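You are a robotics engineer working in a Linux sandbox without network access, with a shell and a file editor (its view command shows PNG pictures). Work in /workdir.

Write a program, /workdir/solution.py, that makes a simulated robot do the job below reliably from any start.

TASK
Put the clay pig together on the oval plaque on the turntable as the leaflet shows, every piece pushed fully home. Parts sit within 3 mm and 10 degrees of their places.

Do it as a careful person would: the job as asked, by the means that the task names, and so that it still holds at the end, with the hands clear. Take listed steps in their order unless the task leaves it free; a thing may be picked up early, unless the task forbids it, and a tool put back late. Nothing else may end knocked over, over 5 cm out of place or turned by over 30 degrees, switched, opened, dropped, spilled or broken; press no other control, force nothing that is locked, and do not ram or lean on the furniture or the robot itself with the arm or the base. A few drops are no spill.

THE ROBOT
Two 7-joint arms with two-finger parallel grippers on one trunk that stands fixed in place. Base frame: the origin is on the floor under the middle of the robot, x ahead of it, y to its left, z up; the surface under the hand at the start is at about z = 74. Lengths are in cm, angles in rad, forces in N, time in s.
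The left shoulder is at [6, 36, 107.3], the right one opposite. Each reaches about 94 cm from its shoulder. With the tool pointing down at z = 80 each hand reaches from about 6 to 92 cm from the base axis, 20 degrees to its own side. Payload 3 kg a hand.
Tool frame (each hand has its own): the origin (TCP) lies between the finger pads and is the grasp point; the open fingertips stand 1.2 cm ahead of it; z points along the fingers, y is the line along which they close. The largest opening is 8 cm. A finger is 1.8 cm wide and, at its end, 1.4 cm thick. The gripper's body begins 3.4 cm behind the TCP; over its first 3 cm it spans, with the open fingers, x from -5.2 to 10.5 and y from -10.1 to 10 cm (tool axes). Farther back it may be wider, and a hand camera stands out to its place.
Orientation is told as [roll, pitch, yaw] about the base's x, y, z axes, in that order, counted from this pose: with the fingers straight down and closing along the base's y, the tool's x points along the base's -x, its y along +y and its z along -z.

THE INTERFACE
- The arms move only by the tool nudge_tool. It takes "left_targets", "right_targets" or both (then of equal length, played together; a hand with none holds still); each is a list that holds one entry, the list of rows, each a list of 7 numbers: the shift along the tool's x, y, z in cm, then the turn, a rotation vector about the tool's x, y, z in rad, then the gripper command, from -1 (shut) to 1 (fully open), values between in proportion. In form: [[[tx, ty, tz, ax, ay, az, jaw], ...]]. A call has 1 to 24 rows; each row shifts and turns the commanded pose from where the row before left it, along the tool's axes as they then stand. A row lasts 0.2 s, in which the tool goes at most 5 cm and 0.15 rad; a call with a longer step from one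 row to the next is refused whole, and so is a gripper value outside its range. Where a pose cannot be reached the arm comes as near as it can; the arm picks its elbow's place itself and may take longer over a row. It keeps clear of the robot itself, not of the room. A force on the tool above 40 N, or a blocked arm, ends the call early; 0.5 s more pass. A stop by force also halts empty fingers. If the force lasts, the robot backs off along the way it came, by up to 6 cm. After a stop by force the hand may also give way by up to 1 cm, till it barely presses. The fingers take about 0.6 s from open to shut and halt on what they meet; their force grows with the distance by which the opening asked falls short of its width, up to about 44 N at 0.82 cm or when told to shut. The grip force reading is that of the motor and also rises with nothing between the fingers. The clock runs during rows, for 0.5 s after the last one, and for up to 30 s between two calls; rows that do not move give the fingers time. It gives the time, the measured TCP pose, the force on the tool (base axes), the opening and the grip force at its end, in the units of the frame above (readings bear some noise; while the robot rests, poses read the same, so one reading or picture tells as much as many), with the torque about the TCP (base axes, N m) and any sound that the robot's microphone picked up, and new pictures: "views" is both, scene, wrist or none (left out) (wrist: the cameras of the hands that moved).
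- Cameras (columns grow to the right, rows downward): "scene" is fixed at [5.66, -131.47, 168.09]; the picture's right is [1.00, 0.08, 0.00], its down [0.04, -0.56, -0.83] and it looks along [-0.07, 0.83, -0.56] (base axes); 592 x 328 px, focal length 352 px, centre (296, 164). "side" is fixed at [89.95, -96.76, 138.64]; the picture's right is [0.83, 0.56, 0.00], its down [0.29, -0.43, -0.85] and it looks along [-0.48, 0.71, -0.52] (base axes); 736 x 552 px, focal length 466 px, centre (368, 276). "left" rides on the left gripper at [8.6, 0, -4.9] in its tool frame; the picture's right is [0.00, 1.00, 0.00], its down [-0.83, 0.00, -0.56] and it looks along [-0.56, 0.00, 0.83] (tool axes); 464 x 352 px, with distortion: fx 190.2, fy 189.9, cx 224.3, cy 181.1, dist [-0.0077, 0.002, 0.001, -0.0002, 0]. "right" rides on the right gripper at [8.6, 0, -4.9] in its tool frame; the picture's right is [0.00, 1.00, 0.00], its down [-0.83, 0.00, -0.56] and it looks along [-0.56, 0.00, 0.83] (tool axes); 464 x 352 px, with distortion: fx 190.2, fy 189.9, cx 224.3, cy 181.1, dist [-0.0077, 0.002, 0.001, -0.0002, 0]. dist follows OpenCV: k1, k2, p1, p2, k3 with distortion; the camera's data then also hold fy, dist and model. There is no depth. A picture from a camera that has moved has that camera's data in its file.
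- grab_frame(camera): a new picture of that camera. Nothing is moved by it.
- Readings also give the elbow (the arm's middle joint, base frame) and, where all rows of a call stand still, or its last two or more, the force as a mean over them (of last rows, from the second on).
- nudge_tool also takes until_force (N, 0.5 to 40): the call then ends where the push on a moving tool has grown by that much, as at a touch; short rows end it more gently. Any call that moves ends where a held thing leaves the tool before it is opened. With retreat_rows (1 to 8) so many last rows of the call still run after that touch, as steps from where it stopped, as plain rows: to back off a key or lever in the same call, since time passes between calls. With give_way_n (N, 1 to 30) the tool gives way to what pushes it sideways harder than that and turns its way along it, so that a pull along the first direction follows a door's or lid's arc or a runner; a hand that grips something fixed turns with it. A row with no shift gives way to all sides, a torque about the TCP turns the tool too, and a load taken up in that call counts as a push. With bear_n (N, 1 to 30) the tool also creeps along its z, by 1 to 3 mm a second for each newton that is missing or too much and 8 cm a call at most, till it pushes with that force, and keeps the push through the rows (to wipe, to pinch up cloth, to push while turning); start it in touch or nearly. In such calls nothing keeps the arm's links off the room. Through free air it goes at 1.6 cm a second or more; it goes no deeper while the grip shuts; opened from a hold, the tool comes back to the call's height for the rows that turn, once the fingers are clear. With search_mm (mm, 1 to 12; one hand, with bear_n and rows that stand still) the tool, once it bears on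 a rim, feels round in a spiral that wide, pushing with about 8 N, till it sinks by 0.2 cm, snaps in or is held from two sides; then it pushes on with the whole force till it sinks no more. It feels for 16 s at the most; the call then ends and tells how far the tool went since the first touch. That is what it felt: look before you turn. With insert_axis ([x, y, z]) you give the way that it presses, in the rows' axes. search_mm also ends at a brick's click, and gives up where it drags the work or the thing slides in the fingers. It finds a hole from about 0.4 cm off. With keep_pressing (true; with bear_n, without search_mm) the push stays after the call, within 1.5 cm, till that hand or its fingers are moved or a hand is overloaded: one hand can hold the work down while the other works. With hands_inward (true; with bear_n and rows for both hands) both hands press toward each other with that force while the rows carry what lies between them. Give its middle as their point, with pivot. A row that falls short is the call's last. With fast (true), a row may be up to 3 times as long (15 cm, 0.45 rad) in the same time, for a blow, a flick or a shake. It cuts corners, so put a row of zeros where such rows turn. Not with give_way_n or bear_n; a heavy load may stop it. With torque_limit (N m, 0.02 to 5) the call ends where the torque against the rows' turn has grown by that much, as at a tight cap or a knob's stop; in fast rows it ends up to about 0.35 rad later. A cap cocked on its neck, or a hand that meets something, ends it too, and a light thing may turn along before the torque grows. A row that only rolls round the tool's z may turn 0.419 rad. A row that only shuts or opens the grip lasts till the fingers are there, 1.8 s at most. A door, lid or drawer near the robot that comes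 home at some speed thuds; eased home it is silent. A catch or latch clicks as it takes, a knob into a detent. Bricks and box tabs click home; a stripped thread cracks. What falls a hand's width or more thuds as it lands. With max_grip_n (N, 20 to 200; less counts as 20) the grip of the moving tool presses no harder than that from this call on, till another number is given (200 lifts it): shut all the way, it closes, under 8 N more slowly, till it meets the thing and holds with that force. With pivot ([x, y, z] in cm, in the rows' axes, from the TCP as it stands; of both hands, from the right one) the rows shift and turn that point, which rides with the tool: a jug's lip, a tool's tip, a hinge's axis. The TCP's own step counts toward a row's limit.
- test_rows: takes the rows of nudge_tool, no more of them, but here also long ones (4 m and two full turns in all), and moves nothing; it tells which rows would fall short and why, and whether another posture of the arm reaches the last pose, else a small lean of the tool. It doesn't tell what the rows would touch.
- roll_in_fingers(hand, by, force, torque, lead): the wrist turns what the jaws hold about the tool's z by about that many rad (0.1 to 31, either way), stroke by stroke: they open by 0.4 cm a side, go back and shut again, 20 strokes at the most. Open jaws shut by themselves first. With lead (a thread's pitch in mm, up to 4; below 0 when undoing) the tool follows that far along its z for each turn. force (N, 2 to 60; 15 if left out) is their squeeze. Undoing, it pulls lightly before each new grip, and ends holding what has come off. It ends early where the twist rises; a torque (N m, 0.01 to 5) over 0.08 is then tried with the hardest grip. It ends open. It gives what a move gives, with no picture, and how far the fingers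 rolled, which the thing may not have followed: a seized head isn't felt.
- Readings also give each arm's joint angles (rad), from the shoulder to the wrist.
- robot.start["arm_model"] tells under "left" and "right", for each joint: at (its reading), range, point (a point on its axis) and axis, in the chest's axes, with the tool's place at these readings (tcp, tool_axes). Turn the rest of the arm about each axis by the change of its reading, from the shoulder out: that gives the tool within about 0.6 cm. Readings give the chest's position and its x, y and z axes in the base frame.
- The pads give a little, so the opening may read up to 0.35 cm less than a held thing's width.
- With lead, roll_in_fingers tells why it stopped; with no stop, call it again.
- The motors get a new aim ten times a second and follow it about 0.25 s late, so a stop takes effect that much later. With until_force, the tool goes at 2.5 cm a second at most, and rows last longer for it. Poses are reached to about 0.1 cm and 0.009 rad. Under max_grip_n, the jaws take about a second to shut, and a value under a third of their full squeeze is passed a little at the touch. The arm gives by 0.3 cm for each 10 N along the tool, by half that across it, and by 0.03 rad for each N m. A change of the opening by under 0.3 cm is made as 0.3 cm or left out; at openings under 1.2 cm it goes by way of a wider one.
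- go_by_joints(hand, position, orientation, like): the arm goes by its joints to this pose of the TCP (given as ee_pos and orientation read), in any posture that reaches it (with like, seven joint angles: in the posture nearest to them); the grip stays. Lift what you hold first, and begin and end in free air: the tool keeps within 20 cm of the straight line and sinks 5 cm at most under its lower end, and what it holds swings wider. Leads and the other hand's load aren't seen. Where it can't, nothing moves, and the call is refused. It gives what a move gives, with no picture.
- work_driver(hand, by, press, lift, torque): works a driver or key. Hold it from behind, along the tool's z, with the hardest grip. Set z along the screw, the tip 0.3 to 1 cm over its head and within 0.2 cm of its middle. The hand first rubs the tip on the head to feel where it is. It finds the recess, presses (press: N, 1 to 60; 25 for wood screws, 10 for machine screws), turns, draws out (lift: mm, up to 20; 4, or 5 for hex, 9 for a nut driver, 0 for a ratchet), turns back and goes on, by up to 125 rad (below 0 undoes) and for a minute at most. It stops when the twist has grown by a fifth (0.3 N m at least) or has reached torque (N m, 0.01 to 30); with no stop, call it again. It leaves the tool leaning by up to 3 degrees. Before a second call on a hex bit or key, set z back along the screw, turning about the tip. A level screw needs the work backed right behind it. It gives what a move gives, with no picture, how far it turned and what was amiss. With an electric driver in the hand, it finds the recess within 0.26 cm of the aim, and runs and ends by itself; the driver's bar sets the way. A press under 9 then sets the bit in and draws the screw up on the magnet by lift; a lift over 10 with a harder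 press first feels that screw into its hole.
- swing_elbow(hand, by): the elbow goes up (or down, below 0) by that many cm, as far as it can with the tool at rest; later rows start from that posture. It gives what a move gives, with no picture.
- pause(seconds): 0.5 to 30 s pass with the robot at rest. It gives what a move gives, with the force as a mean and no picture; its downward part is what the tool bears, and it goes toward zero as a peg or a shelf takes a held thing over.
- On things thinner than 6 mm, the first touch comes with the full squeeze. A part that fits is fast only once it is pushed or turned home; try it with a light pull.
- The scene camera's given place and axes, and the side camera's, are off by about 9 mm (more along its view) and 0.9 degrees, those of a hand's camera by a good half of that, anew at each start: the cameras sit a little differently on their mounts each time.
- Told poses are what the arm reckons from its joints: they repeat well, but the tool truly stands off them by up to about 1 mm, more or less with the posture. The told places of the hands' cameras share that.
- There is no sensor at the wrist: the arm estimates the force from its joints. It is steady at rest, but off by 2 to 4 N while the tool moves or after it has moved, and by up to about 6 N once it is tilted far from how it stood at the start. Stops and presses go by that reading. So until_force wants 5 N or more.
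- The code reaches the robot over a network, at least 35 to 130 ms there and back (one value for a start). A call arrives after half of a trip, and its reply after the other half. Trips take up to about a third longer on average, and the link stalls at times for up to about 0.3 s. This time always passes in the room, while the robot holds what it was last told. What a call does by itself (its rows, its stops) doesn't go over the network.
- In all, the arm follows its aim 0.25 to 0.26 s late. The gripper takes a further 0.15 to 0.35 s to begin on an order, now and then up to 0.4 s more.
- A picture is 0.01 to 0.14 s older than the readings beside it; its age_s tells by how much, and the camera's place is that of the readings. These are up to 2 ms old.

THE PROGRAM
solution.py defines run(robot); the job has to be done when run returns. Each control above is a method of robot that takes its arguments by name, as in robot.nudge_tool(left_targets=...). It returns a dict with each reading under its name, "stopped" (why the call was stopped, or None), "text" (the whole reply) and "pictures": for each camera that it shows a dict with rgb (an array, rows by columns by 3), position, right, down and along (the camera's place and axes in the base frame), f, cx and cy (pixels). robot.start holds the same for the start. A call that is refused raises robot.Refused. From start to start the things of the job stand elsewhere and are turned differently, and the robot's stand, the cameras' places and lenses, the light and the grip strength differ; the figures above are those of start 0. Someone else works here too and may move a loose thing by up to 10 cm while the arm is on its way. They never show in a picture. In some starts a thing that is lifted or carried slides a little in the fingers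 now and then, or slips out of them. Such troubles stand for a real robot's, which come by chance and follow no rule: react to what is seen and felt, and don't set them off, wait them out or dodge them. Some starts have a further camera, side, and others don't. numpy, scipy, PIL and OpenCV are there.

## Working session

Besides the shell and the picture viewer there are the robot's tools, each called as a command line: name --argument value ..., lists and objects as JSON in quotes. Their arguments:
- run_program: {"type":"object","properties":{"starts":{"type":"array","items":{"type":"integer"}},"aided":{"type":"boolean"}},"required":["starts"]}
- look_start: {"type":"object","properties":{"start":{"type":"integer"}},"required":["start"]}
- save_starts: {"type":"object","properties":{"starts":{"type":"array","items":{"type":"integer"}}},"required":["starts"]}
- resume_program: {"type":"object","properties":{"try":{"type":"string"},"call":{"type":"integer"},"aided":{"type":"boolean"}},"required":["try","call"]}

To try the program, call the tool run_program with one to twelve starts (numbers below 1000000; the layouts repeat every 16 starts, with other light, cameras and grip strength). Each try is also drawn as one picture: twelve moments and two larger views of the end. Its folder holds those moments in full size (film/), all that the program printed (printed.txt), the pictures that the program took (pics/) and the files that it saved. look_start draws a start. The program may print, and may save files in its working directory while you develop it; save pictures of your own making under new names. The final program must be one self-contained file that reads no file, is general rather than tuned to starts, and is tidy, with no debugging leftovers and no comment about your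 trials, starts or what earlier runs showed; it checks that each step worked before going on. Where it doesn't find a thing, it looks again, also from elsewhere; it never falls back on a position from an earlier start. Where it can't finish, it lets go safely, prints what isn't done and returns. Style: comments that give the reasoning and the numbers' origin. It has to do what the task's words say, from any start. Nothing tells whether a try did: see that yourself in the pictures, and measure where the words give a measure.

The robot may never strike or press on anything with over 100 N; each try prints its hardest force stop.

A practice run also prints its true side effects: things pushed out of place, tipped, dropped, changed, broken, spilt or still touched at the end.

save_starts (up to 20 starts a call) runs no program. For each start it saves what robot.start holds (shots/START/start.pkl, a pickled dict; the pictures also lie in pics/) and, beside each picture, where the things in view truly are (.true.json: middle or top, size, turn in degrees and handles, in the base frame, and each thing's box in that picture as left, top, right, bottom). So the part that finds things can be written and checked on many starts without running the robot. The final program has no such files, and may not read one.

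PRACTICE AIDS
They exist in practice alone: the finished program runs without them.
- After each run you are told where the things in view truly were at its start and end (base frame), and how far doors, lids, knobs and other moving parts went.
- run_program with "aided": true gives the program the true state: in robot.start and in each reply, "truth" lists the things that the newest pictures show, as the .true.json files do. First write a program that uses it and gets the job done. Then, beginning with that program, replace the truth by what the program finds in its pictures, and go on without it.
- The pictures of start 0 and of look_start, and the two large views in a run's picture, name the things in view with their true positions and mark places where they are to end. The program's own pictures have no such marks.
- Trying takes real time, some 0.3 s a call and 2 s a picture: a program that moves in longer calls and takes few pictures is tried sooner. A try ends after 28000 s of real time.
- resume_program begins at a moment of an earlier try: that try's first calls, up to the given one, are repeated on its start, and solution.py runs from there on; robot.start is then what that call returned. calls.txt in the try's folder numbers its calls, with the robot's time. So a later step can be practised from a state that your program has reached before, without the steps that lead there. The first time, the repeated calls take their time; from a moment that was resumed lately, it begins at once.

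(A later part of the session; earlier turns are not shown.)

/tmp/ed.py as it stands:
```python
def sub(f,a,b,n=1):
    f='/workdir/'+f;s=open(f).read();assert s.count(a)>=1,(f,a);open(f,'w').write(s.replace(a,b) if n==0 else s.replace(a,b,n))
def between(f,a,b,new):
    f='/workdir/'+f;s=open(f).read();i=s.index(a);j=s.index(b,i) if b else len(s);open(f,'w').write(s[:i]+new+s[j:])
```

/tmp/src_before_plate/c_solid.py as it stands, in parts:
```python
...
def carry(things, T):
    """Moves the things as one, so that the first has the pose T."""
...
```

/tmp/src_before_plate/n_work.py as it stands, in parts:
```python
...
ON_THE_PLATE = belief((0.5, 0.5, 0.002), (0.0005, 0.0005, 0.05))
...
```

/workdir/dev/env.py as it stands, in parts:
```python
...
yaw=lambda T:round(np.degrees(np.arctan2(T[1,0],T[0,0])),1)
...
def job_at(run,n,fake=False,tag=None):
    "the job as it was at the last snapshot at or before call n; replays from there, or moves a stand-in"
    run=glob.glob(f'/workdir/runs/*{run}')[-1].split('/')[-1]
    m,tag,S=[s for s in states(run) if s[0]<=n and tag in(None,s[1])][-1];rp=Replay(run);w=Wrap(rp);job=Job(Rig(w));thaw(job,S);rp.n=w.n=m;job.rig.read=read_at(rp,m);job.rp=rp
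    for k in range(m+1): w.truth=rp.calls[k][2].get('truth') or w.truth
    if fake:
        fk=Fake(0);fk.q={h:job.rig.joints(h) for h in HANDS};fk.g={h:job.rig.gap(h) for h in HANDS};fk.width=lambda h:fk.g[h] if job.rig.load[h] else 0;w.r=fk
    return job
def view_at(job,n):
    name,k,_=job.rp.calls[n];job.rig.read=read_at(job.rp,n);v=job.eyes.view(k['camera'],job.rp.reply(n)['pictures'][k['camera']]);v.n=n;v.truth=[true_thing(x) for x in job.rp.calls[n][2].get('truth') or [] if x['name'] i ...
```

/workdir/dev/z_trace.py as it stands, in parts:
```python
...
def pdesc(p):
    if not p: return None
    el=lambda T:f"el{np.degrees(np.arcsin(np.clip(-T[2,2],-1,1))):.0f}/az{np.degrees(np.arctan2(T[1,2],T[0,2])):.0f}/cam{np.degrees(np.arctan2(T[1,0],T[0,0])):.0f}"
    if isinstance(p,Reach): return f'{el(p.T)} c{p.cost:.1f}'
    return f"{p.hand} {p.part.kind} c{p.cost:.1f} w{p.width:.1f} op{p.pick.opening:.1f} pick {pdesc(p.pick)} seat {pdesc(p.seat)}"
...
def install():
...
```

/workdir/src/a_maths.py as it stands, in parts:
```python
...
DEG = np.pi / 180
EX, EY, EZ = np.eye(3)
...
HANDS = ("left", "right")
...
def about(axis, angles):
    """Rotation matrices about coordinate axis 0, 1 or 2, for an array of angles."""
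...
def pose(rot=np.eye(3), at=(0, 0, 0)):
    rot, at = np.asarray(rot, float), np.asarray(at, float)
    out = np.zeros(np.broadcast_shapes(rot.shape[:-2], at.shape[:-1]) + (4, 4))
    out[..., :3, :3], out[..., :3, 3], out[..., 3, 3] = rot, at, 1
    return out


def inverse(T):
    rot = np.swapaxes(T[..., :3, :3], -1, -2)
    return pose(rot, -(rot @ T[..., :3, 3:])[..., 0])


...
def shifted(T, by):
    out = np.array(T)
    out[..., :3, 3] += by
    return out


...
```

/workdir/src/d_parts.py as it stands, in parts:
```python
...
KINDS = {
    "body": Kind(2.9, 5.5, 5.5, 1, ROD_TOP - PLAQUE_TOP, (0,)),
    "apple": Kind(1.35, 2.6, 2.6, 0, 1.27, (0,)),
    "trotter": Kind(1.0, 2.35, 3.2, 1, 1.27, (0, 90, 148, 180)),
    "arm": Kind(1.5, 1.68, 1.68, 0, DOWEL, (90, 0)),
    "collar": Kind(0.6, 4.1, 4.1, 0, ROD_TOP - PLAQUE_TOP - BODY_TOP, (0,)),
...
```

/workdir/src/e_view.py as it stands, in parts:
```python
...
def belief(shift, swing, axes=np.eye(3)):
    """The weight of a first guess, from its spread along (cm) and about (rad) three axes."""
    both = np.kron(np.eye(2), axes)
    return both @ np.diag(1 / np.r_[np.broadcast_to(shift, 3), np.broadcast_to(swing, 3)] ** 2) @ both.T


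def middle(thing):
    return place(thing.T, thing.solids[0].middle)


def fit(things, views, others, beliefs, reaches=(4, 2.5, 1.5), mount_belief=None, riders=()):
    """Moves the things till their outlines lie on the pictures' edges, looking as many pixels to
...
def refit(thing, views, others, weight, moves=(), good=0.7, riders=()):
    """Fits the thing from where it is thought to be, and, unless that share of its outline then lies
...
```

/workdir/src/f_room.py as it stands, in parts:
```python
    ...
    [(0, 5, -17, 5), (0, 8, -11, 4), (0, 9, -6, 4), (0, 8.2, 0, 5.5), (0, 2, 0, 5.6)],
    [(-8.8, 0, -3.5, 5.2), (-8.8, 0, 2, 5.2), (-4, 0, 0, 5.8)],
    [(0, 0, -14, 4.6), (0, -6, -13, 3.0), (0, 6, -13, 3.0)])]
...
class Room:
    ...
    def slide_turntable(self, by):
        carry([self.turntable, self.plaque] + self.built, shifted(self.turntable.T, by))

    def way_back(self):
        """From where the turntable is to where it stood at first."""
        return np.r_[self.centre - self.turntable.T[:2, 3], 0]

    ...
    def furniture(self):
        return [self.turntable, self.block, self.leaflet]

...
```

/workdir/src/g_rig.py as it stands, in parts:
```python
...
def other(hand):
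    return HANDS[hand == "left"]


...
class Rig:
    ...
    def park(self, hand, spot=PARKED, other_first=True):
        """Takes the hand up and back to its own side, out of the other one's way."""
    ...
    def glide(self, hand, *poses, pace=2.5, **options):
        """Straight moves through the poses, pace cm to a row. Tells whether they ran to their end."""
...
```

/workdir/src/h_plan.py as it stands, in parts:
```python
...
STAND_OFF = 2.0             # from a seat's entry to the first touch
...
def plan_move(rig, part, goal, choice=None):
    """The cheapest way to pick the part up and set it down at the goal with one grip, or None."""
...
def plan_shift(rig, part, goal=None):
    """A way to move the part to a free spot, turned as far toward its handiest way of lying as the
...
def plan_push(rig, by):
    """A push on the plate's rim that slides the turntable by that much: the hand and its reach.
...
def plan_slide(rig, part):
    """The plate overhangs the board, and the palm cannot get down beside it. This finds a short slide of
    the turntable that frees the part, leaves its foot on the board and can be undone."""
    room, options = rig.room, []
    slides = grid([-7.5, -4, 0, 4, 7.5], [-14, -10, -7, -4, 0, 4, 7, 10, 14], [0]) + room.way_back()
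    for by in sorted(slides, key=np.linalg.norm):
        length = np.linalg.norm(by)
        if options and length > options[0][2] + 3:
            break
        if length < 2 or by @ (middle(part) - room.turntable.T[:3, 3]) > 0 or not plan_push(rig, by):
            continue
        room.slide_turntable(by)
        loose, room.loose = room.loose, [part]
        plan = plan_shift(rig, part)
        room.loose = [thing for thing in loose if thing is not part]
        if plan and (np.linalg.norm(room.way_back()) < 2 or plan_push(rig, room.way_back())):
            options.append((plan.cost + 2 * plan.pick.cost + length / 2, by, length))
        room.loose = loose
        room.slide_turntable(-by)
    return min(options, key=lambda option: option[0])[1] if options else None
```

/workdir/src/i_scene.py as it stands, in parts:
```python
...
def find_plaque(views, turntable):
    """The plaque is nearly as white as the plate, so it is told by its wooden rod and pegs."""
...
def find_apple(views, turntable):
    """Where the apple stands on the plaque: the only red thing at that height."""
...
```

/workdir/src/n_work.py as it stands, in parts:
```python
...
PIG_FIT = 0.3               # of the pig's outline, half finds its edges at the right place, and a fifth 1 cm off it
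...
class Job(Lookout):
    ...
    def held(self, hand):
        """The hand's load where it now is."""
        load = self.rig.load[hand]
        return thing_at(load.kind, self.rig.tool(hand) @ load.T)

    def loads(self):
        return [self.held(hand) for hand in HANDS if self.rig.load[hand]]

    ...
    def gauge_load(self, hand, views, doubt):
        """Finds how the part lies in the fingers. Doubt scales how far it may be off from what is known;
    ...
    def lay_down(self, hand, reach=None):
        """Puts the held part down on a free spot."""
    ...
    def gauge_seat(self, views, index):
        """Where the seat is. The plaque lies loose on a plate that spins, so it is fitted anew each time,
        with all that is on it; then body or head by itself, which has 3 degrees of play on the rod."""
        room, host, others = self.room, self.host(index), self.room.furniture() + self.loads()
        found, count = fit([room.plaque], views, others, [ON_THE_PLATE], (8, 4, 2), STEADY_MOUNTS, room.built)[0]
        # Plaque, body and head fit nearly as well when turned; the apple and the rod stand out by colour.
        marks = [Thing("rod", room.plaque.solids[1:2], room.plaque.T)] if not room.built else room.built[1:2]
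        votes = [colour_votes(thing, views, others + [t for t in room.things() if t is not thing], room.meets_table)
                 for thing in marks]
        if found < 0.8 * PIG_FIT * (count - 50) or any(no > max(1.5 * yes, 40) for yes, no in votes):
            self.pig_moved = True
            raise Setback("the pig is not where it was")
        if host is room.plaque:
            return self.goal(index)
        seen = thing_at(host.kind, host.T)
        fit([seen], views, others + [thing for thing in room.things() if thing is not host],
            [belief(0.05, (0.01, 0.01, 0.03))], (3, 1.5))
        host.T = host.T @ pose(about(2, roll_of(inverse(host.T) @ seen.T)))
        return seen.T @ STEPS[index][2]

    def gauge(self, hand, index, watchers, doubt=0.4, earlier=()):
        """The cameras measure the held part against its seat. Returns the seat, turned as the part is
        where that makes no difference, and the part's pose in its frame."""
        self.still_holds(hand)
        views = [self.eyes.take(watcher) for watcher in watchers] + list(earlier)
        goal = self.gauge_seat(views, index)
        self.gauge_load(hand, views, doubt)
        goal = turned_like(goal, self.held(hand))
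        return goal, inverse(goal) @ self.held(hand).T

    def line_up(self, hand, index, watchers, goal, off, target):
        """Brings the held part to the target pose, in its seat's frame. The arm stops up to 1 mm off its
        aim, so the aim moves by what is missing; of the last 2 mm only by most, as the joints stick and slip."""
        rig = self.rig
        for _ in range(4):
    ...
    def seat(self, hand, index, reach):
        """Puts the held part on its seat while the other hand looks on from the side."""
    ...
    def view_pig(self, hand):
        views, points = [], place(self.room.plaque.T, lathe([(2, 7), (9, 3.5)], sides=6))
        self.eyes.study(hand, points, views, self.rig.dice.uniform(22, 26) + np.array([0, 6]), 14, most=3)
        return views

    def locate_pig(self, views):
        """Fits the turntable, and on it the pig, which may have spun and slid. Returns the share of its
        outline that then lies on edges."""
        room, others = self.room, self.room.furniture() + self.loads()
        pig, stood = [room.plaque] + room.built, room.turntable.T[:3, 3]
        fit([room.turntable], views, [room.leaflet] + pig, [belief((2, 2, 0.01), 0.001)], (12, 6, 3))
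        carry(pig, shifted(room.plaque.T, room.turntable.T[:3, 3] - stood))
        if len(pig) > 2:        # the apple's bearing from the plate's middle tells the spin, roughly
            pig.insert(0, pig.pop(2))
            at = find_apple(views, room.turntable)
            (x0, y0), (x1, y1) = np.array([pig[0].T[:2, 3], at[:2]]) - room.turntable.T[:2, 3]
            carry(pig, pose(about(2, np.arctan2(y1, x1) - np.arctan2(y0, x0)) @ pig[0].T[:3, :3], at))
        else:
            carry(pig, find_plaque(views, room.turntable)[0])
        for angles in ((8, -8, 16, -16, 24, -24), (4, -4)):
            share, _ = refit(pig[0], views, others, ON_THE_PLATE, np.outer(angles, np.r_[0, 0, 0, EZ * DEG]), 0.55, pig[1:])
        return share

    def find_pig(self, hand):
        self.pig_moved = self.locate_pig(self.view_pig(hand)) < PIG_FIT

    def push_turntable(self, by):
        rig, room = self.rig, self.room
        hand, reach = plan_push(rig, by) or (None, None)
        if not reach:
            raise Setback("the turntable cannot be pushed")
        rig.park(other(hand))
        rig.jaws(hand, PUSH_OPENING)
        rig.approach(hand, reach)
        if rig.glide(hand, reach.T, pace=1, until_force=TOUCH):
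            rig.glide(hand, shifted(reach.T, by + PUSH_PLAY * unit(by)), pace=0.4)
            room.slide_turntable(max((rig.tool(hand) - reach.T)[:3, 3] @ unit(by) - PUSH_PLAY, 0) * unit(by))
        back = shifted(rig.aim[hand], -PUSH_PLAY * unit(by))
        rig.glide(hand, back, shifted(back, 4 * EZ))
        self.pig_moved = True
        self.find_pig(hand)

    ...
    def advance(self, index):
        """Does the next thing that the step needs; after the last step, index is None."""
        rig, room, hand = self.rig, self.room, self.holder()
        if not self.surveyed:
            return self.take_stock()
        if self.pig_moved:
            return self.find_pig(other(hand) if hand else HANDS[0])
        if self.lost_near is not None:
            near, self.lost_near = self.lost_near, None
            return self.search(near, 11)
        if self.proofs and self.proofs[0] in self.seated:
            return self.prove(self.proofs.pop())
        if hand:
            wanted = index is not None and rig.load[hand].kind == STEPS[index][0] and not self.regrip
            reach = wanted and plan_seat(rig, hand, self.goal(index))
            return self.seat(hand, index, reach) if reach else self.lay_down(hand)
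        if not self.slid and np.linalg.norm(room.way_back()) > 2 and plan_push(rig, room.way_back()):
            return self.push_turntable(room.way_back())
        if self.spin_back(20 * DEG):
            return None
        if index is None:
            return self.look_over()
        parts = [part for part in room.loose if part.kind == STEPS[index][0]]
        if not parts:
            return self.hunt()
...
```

```bash
cd /workdir && export OPENBLAS_NUM_THREADS=1; cat > /tmp/p.py <<'E'
exec(open('/workdir/dev/ed.py').read())
f='src/n_work.py'
between(f,'    def locate_pig(self, views):','    def push_turntable(self, by):','''    def locate_pig(self, views):
        """Fits the turntable, and on it the pig, which may have spun and slid. Tells whether enough of its
        outline then lies on edges; if not, both stay where they were thought to be."""
        room, others = self.room, self.room.furniture() + self.loads()
        pig, fits = [room.plaque] + room.built, []
        pig.insert(0, pig.pop(2 * (len(pig) > 2)))      # once the apple is on, the rest is reckoned from it
        stood, lay = room.turntable.T, pig[0].T
        fit([room.turntable], views, [room.leaflet] + pig, [belief((2, 2, 0.01), 0.001)], (12, 6, 3))
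        unspun = shifted(lay, (room.turntable.T - stood)[:3, 3])
        if pig[0] is room.plaque:
            spun = find_plaque(views, room.turntable)[0]
        else:       # the apple's bearing from the plate's middle tells the spin, roughly
            at = find_apple(views, room.turntable)
            (x0, y0), (x1, y1) = np.array([unspun[:2, 3], at[:2]]) - room.turntable.T[:2, 3]
            spun = pose(about(2, np.arctan2(y1, x1) - np.arctan2(y0, x0)) @ lay[:3, :3], at)
        for guess in (spun, unspun):
            carry(pig, guess)
            for angles in ((8, -8, 16, -16, 24, -24), (4, -4)):
                share, _ = refit(pig[0], views, others, ON_THE_PLATE, np.outer(angles, np.r_[0, 0, 0, EZ * DEG]), 0.55, pig[1:])
            fits.append((share, pig[0].T, room.turntable.T))
        share, T, room.turntable.T = max(fits + [(PIG_FIT, lay, stood)], key=lambda result: result[0])
        carry(pig, T)
        return share > PIG_FIT

    def find_pig(self, hand):
        with contextlib.suppress(NoWay):
            self.rig.park(other(hand))
        self.pig_moved = not self.locate_pig(self.view_pig(hand))

''')
sub(f,"return self.find_pig(other(hand) if hand else HANDS[0])","return self.find_pig(other(hand) if hand else HANDS[self.tries[index] % 2])")
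sub(f,"""        # Plaque, body and head fit nearly as well when turned; the apple and the rod stand out by colour.
""","""        # Plaque, body and head fit nearly as well when turned; the apple and the rod stand out by colour.
        # Of their 500 pixels or so, up to 80 may be wrong along the edge of a part that stands before them.
""")
sub(f,"no > max(1.5 * yes, 40)","no > max(1.5 * yes, 110)")
sub(f,"""            return self.seat(hand, index, reach) if reach else self.lay_down(hand)
""","""            return self.seat(hand, index, reach) if reach else self.lay_down(hand)
""")
sub('src/f_room.py',"[(-8.8, 0, -3.5, 5.2), (-8.8, 0, 2, 5.2), (-4, 0, 0, 5.8)]","[(-8.8, 0, -3.5, 5.2), (-8.8, 0, 2, 5.2), (-4, 0, 0, 5.8), (0, -1, 0, 5)]")
E
python3 /tmp/p.py; cat dev/ed.py; grep -n "def carry" -A8 src/*.py
```

```text
def sub(f,a,b,n=1):
    f='/workdir/'+f;s=open(f).read();assert s.count(a)>=1,(f,a);open(f,'w').write(s.replace(a,b) if n==0 else s.replace(a,b,n))
def between(f,a,b,new):
    f='/workdir/'+f;s=open(f).read();i=s.index(a);j=s.index(b,i) if b else len(s);open(f,'w').write(s[:i]+new+s[j:])
src/c_solid.py:88:def carry(things, T):
src/c_solid.py-89-    """Moves the things as one, so that the first has the pose T."""
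src/c_solid.py-90-    move = T @ inverse(things[0].T)
src/c_solid.py-91-    for thing in things[1:]:
src/c_solid.py-92-        thing.T = move @ thing.T
src/c_solid.py-93-    things[0].T = T
src/c_solid.py-94-
src/c_solid.py-95-
--
src/h_plan.py:54:def carrying_grips(part, daring):
src/h_plan.py-55-    """Grips that only have to carry a part, in the base frame: any two opposite spots of its clay, or
src/h_plan.py-56-    of the whole of it, will do if the line between them is within the pads' friction (25 degrees)."""
src/h_plan.py-57-    azimuth, slope = grid(np.arange(0, 360, 10), [0, -20, 20]).T * DEG
src/h_plan.py-58-    upright = np.tile(about(2, azimuth + np.arctan2(part.T[1, 2], part.T[0, 2])) @ about(0, slope) @ TOOL_DOWN, (2, 1, 1))
src/h_plan.py-59-    closing, ends = upright[:, :, 1], []
src/h_plan.py-60-    whole = place(part.T, np.concatenate([solid.points for solid in part.solids]))
src/h_plan.py-61-    for sign in (1, -1):
src/h_plan.py-62-        along = sign * closing @ whole.T
```

```bash
cd /workdir && export OPENBLAS_NUM_THREADS=1; cat > /tmp/p.py <<'E'
exec(open('/workdir/dev/ed.py').read())
f='src/n_work.py'
sub(f,"""        goal = self.gauge_seat(views, index)
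        self.gauge_load(hand, views, doubt)
""","""        try:
            goal = self.gauge_seat(views, index)
        except Setback:     # the part may be partly in, so it comes straight out before the hand goes elsewhere
            part = self.held(hand)
            short = KINDS[part.kind].stroke + STAND_OFF - (inverse(self.goal(index)) @ part.T)[2, 3]
            self.rig.glide(hand, shifted(self.rig.aim[hand], max(short, 0) * part.T[:3, 2]), pace=1)
            raise
        self.gauge_load(hand, views, doubt)
""")
E
python3 /tmp/p.py; cat > dev/t_alarm3.py <<'E'
exec(open('/workdir/dev/env.py').read())
for run,n,ns in (('031_start114',300,(302,305,309)),('031_start127',319,None),('031_start116',202,None),('031_start116',506,None),('031_start127',370,None)):
    job=job_at(run,n,tag='advance');rp=job.rp
    if not ns: ns=[k for k in range(n,n+13) if rp.calls[k][0]=='grab_frame'][:3]
    V=[view_at(job,k) for k in ns];T0=job.room.plaque.T;c=time.time();ok=job.locate_pig(V)
    t=[x for v in V for x in v.truth if x.kind=='plaque'][0]
    print(run,ns,ok,'was',(T0-t.T)[:2,3].round(2),yaw(T0),'now',(job.room.plaque.T-t.T)[:2,3].round(2),yaw(job.room.plaque.T),'true',yaw(t.T),round(time.time()-c,1))
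job=job_at('031_start116',512,fake=True,tag='advance');install();job.rig.robot.tape=False
sn=[p for p in job.room.loose if p.kind=='snout'][0]
plan_move(job.rig,sn,job.goal(9));plan_shift(job.rig,sn,job.goal(9))
E
python3 dev/t_alarm3.py
```

```text
031_start114 (302, 305, 309) True was [-0.03 -0.07] -89.1 now [0.07 0.05] -88.7 true -89.0 4.8
031_start127 [319, 321, 325] True was [ 0.44 -0.55] -56.4 now [ 0.04 -0.26] -33.7 true -30.0 5.8
031_start116 [202, 208, 213] True was [ 0.15 -0.04] -88.6 now [ 0.08 -0.05] -89.1 true -89.0 1.0
031_start116 [506, 508, 512] False was [ -0.08 -12.75] -89.5 now [ -0.08 -12.75] -89.5 true -91.0 9.2
031_start127 [373, 375, 377] True was [-1.22  0.33] -25.5 now [-0.1  -0.01] -91.1 true -91.0 6.4
   plan_move 6.2s None
   plan_shift 0.5s None
```

```bash
cd /workdir && export OPENBLAS_NUM_THREADS=1; cat > dev/t_l4.py <<'E'
exec(open('/workdir/dev/env.py').read())
job=job_at('031_start116',512,fake=True,tag='advance');rig=job.rig;room=job.room
room.slide_turntable(room.way_back())
sn=[p for p in room.loose if p.kind=='snout'][0]
print(middle(sn),room.centre,[ (p.kind,middle(p).round(0)) for p in room.loose])
for by in [(0,0),(0,7),(0,10),(0,14),(-4,10),(-4,14),(-7.5,0),(-7.5,4),(-7.5,7),(-7.5,10),(-7.5,14),(4,14),(7.5,14),(0,-10),(0,-14),(-7.5,-7),(-7.5,-14)]:
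    by=np.r_[by,0.];pp=bool(plan_push(rig,by)) if by.any() else None
    room.slide_turntable(by);a=plan_shift(rig,sn);b=plan_move(rig,sn,job.goal(9)) if a else None;back=bool(plan_push(rig,room.way_back())) if by.any() else None;room.slide_turntable(-by)
    print(by,pp,back,pdesc(a),'|',pdesc(b),flush=True)
E
time python3 dev/t_l4.py
```

```text
[87.11  1.09 75.95] [70.17  4.99] [('ear', array([ 69., -37.,  75.])), ('ear', array([ 87., -15.,  77.])), ('hat', array([ 80., -18.,  77.])), ('snout', array([87.,  1., 76.]))]
[0. 0. 0.] None None None | None
[0. 7. 0.] True True None | None
[ 0. 10.  0.] True True None | None
[ 0. 14.  0.] True True None | None
[-4. 10.  0.] True True None | None
[-4. 14.  0.] True True right snout c9.4 w2.3 op3.9 pick el45/az33/cam33 c2.7 seat el63/az153/cam-27 c0.4 | right snout c9.8 w2.2 op3.9 pick el37/az28/cam28 c2.7 seat el59/az49/cam161 c0.6
[-7.5  0.   0. ] False True None | None
[-7.5  4.   0. ] False True None | None
[-7.5  7.   0. ] True True None | None
[-7.5 10.   0. ] True True None | None
[-7.5 14.   0. ] True True left snout c9.4 w2.3 op3.9 pick el45/az-47/cam-47 c3.4 seat el63/az-47/cam133 c0.6 | right snout c9.3 w2.2 op3.9 pick el37/az28/cam28 c2.1 seat el59/az49/cam161 c0.6
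[ 4. 14.  0.] True True None | None
[ 7.5 14.   0. ] True True None | None
[  0. -10.   0.] False True None | None
[  0. -14.   0.] False False None | None
[-7.5 -7.   0. ] True True None | None
[ -7.5 -14.    0. ] False False None | None
real	0m31.871s
user	0m31.543s
sys	0m0.312s
```

```bash
cd /workdir && export OPENBLAS_NUM_THREADS=1; sed -i 's/\[-14, -10, -7, -4, 0, 4, 7, 10, 14\]/[-18, -14, -10, -7, -4, 0, 4, 7, 10, 14, 18]/' src/h_plan.py; cat dev/t_off.py; cat dev/e11.py; cat dev/judge.py | head -50
```

```text
exec(open('/workdir/dev/env.py').read())
# dry run of the flow on the kinematic stand-in, with vision stubbed out
import os,traceback,faulthandler
faulthandler.dump_traceback_later(float(os.environ.get("LIMIT",3000)),exit=True)
install()
fit=lambda things,*a,**k:np.full((len(things),2),100.)
colour_votes=lambda *a:np.array([50.,0]);Job.find_furniture=lambda j:0;Job.settle_furniture=lambda j,v:0;Job.find_parts=lambda j,*a,**k:0;Job.survey=lambda j:[];read_tokens=read_nostrils=read_cleft=lambda *a:True
f0=Job.fetch;l0=Job.lay_down
def fetch(j,p): fk.width=lambda h:p.width-.1 if h==p.hand else 0;f0(j,p)
def lay(j,h,reach=None):
    k=j.rig.load[h].kind;r0=Job.release;got=[]
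    def rel(j,h,a): got.append(j.held(h).T);r0(j,h,a)
    Job.release=rel
    n=len(j.room.loose)
    try: spot=l0(j,h,reach)
    finally: Job.release=r0
    if len(j.room.loose)>n: return
    T=got[0];tilt=np.degrees(np.arccos(T[2,2]));rest=min({'trotter':(0,90,180),'snout':(90,180)}.get(k,KINDS[k].tilts[:1]),key=lambda r:abs(r-tilt));m=SHAPES[k][0].middle;c=place(T,m)
    R=turn(unit(np.cross(EZ,T[:3,2])+1e-9*EX)*(rest-tilt)*DEG)@T[:3,:3];R=frame_from(R[:,2],np.cross(R[:,2],EZ)) if k=='ear' else R
    p=thing_at(k,pose(R,c-R@m));p.T[2,3]+=j.room.floor(c)-place(p.T,skin(p))[:,2].min();j.room.loose.append(p);return spot
Job.fetch=fetch;Job.lay_down=lay;TRIES=8
for s in map(int,sys.argv[1:]):
    os.makedirs(f'/workdir/runs/000_off{s}_',exist_ok=True);sys.stdout=open(f'/workdir/runs/000_off{s}_/log.txt','w',buffering=1)
    fk=Fake(s);job=Job(Rig(Wrap(fk)));job.room=job.rig.room=true_room(s);c=time.process_time()
    for t in job.room.loose:
        if t.kind=='trotter' and abs(t.T[2,2])<.1: t.T=t.T@pose(about(2,np.pi/2))
    try: job.work();job.finish()
    except Exception: P(traceback.format_exc())
    P('END',len(job.room.built),round(job.rig.read['t']),round(time.process_time()-c))
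def run(robot):
    import traceback
    job=start_job(robot)
    try: job.work()
    except Exception: P(traceback.format_exc())
    try: job.finish()
    except Exception: P(traceback.format_exc())
    P('FINAL',' | '.join(f'{p.kind} '+true_off(job,p,i)[5:] for i,p in job.seated.items()))
    P('END',len(job.room.built),job.rig.read['t'],time.process_time())
# final true offsets (mm), tilt and roll of every seated part, from the last truth of an aided run
exec(open('/workdir/dev/env.py').read())
def judge(truth):
    T=[t for t in truth if t['name'] in NAMES];get=lambda k:[t for t in T if NAMES[t['name']]==k];out=[]
    for kind,host,S in STEPS:
        if not get(kind) or not get(host): out.append(kind+' ?');continue
        G=true_thing(get(host)[0]).T@S;t=min(get(kind),key=lambda t:np.linalg.norm(t['centre']-G[:3,3]));zc=t['size'][2]/2-1.2*(KINDS[kind].stroke==DOWEL)
        d=(place(inverse(G),t['centre'])-zc*EZ)*10;dt=t['tilt']-np.degrees(np.arccos(np.clip(G[2,2],-1,1)));n=KINDS[kind].turns
        dy=(t['yaw']-yaw(G)+180/n)%(360/n)-180/n if n else 0
        out.append(f"{kind[:4]} {np.linalg.norm(d):.1f}/{d[2]:.1f} t{dt:.0f}"+(f" y{dy:.1f}" if n else ''))
    return ' | '.join(out)
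if __name__=='__main__':
  for pat in sys.argv[1:]:
    for d in sorted(glob.glob(f'/workdir/runs/{pat}')):
        last={}
        for name,k,r in Replay(d.split('/')[-1]).calls:
            tr=r.get('truth') or []
            for nm in {t['name'] for t in tr}:
                ts=[t for t in tr if t['name']==nm]
                if len(ts)>=len(last.get(nm,[])): last[nm]=ts
        print(d[-11:],judge(sum(last.values(),[])))
```

```bash
cd /workdir && export OPENBLAS_NUM_THREADS=1; cp -r src bak/src_032; ./build_x e11 && python3 -c "import ast;ast.parse(open('solution.py').read())"; (LIMIT=5000 nohup python3 dev/t_off.py 4 10 11 12 14 0 1 2 3 5 6 7 8 9 13 15 > /tmp/off.log 2>&1 &)
```

```text
(no output)
```

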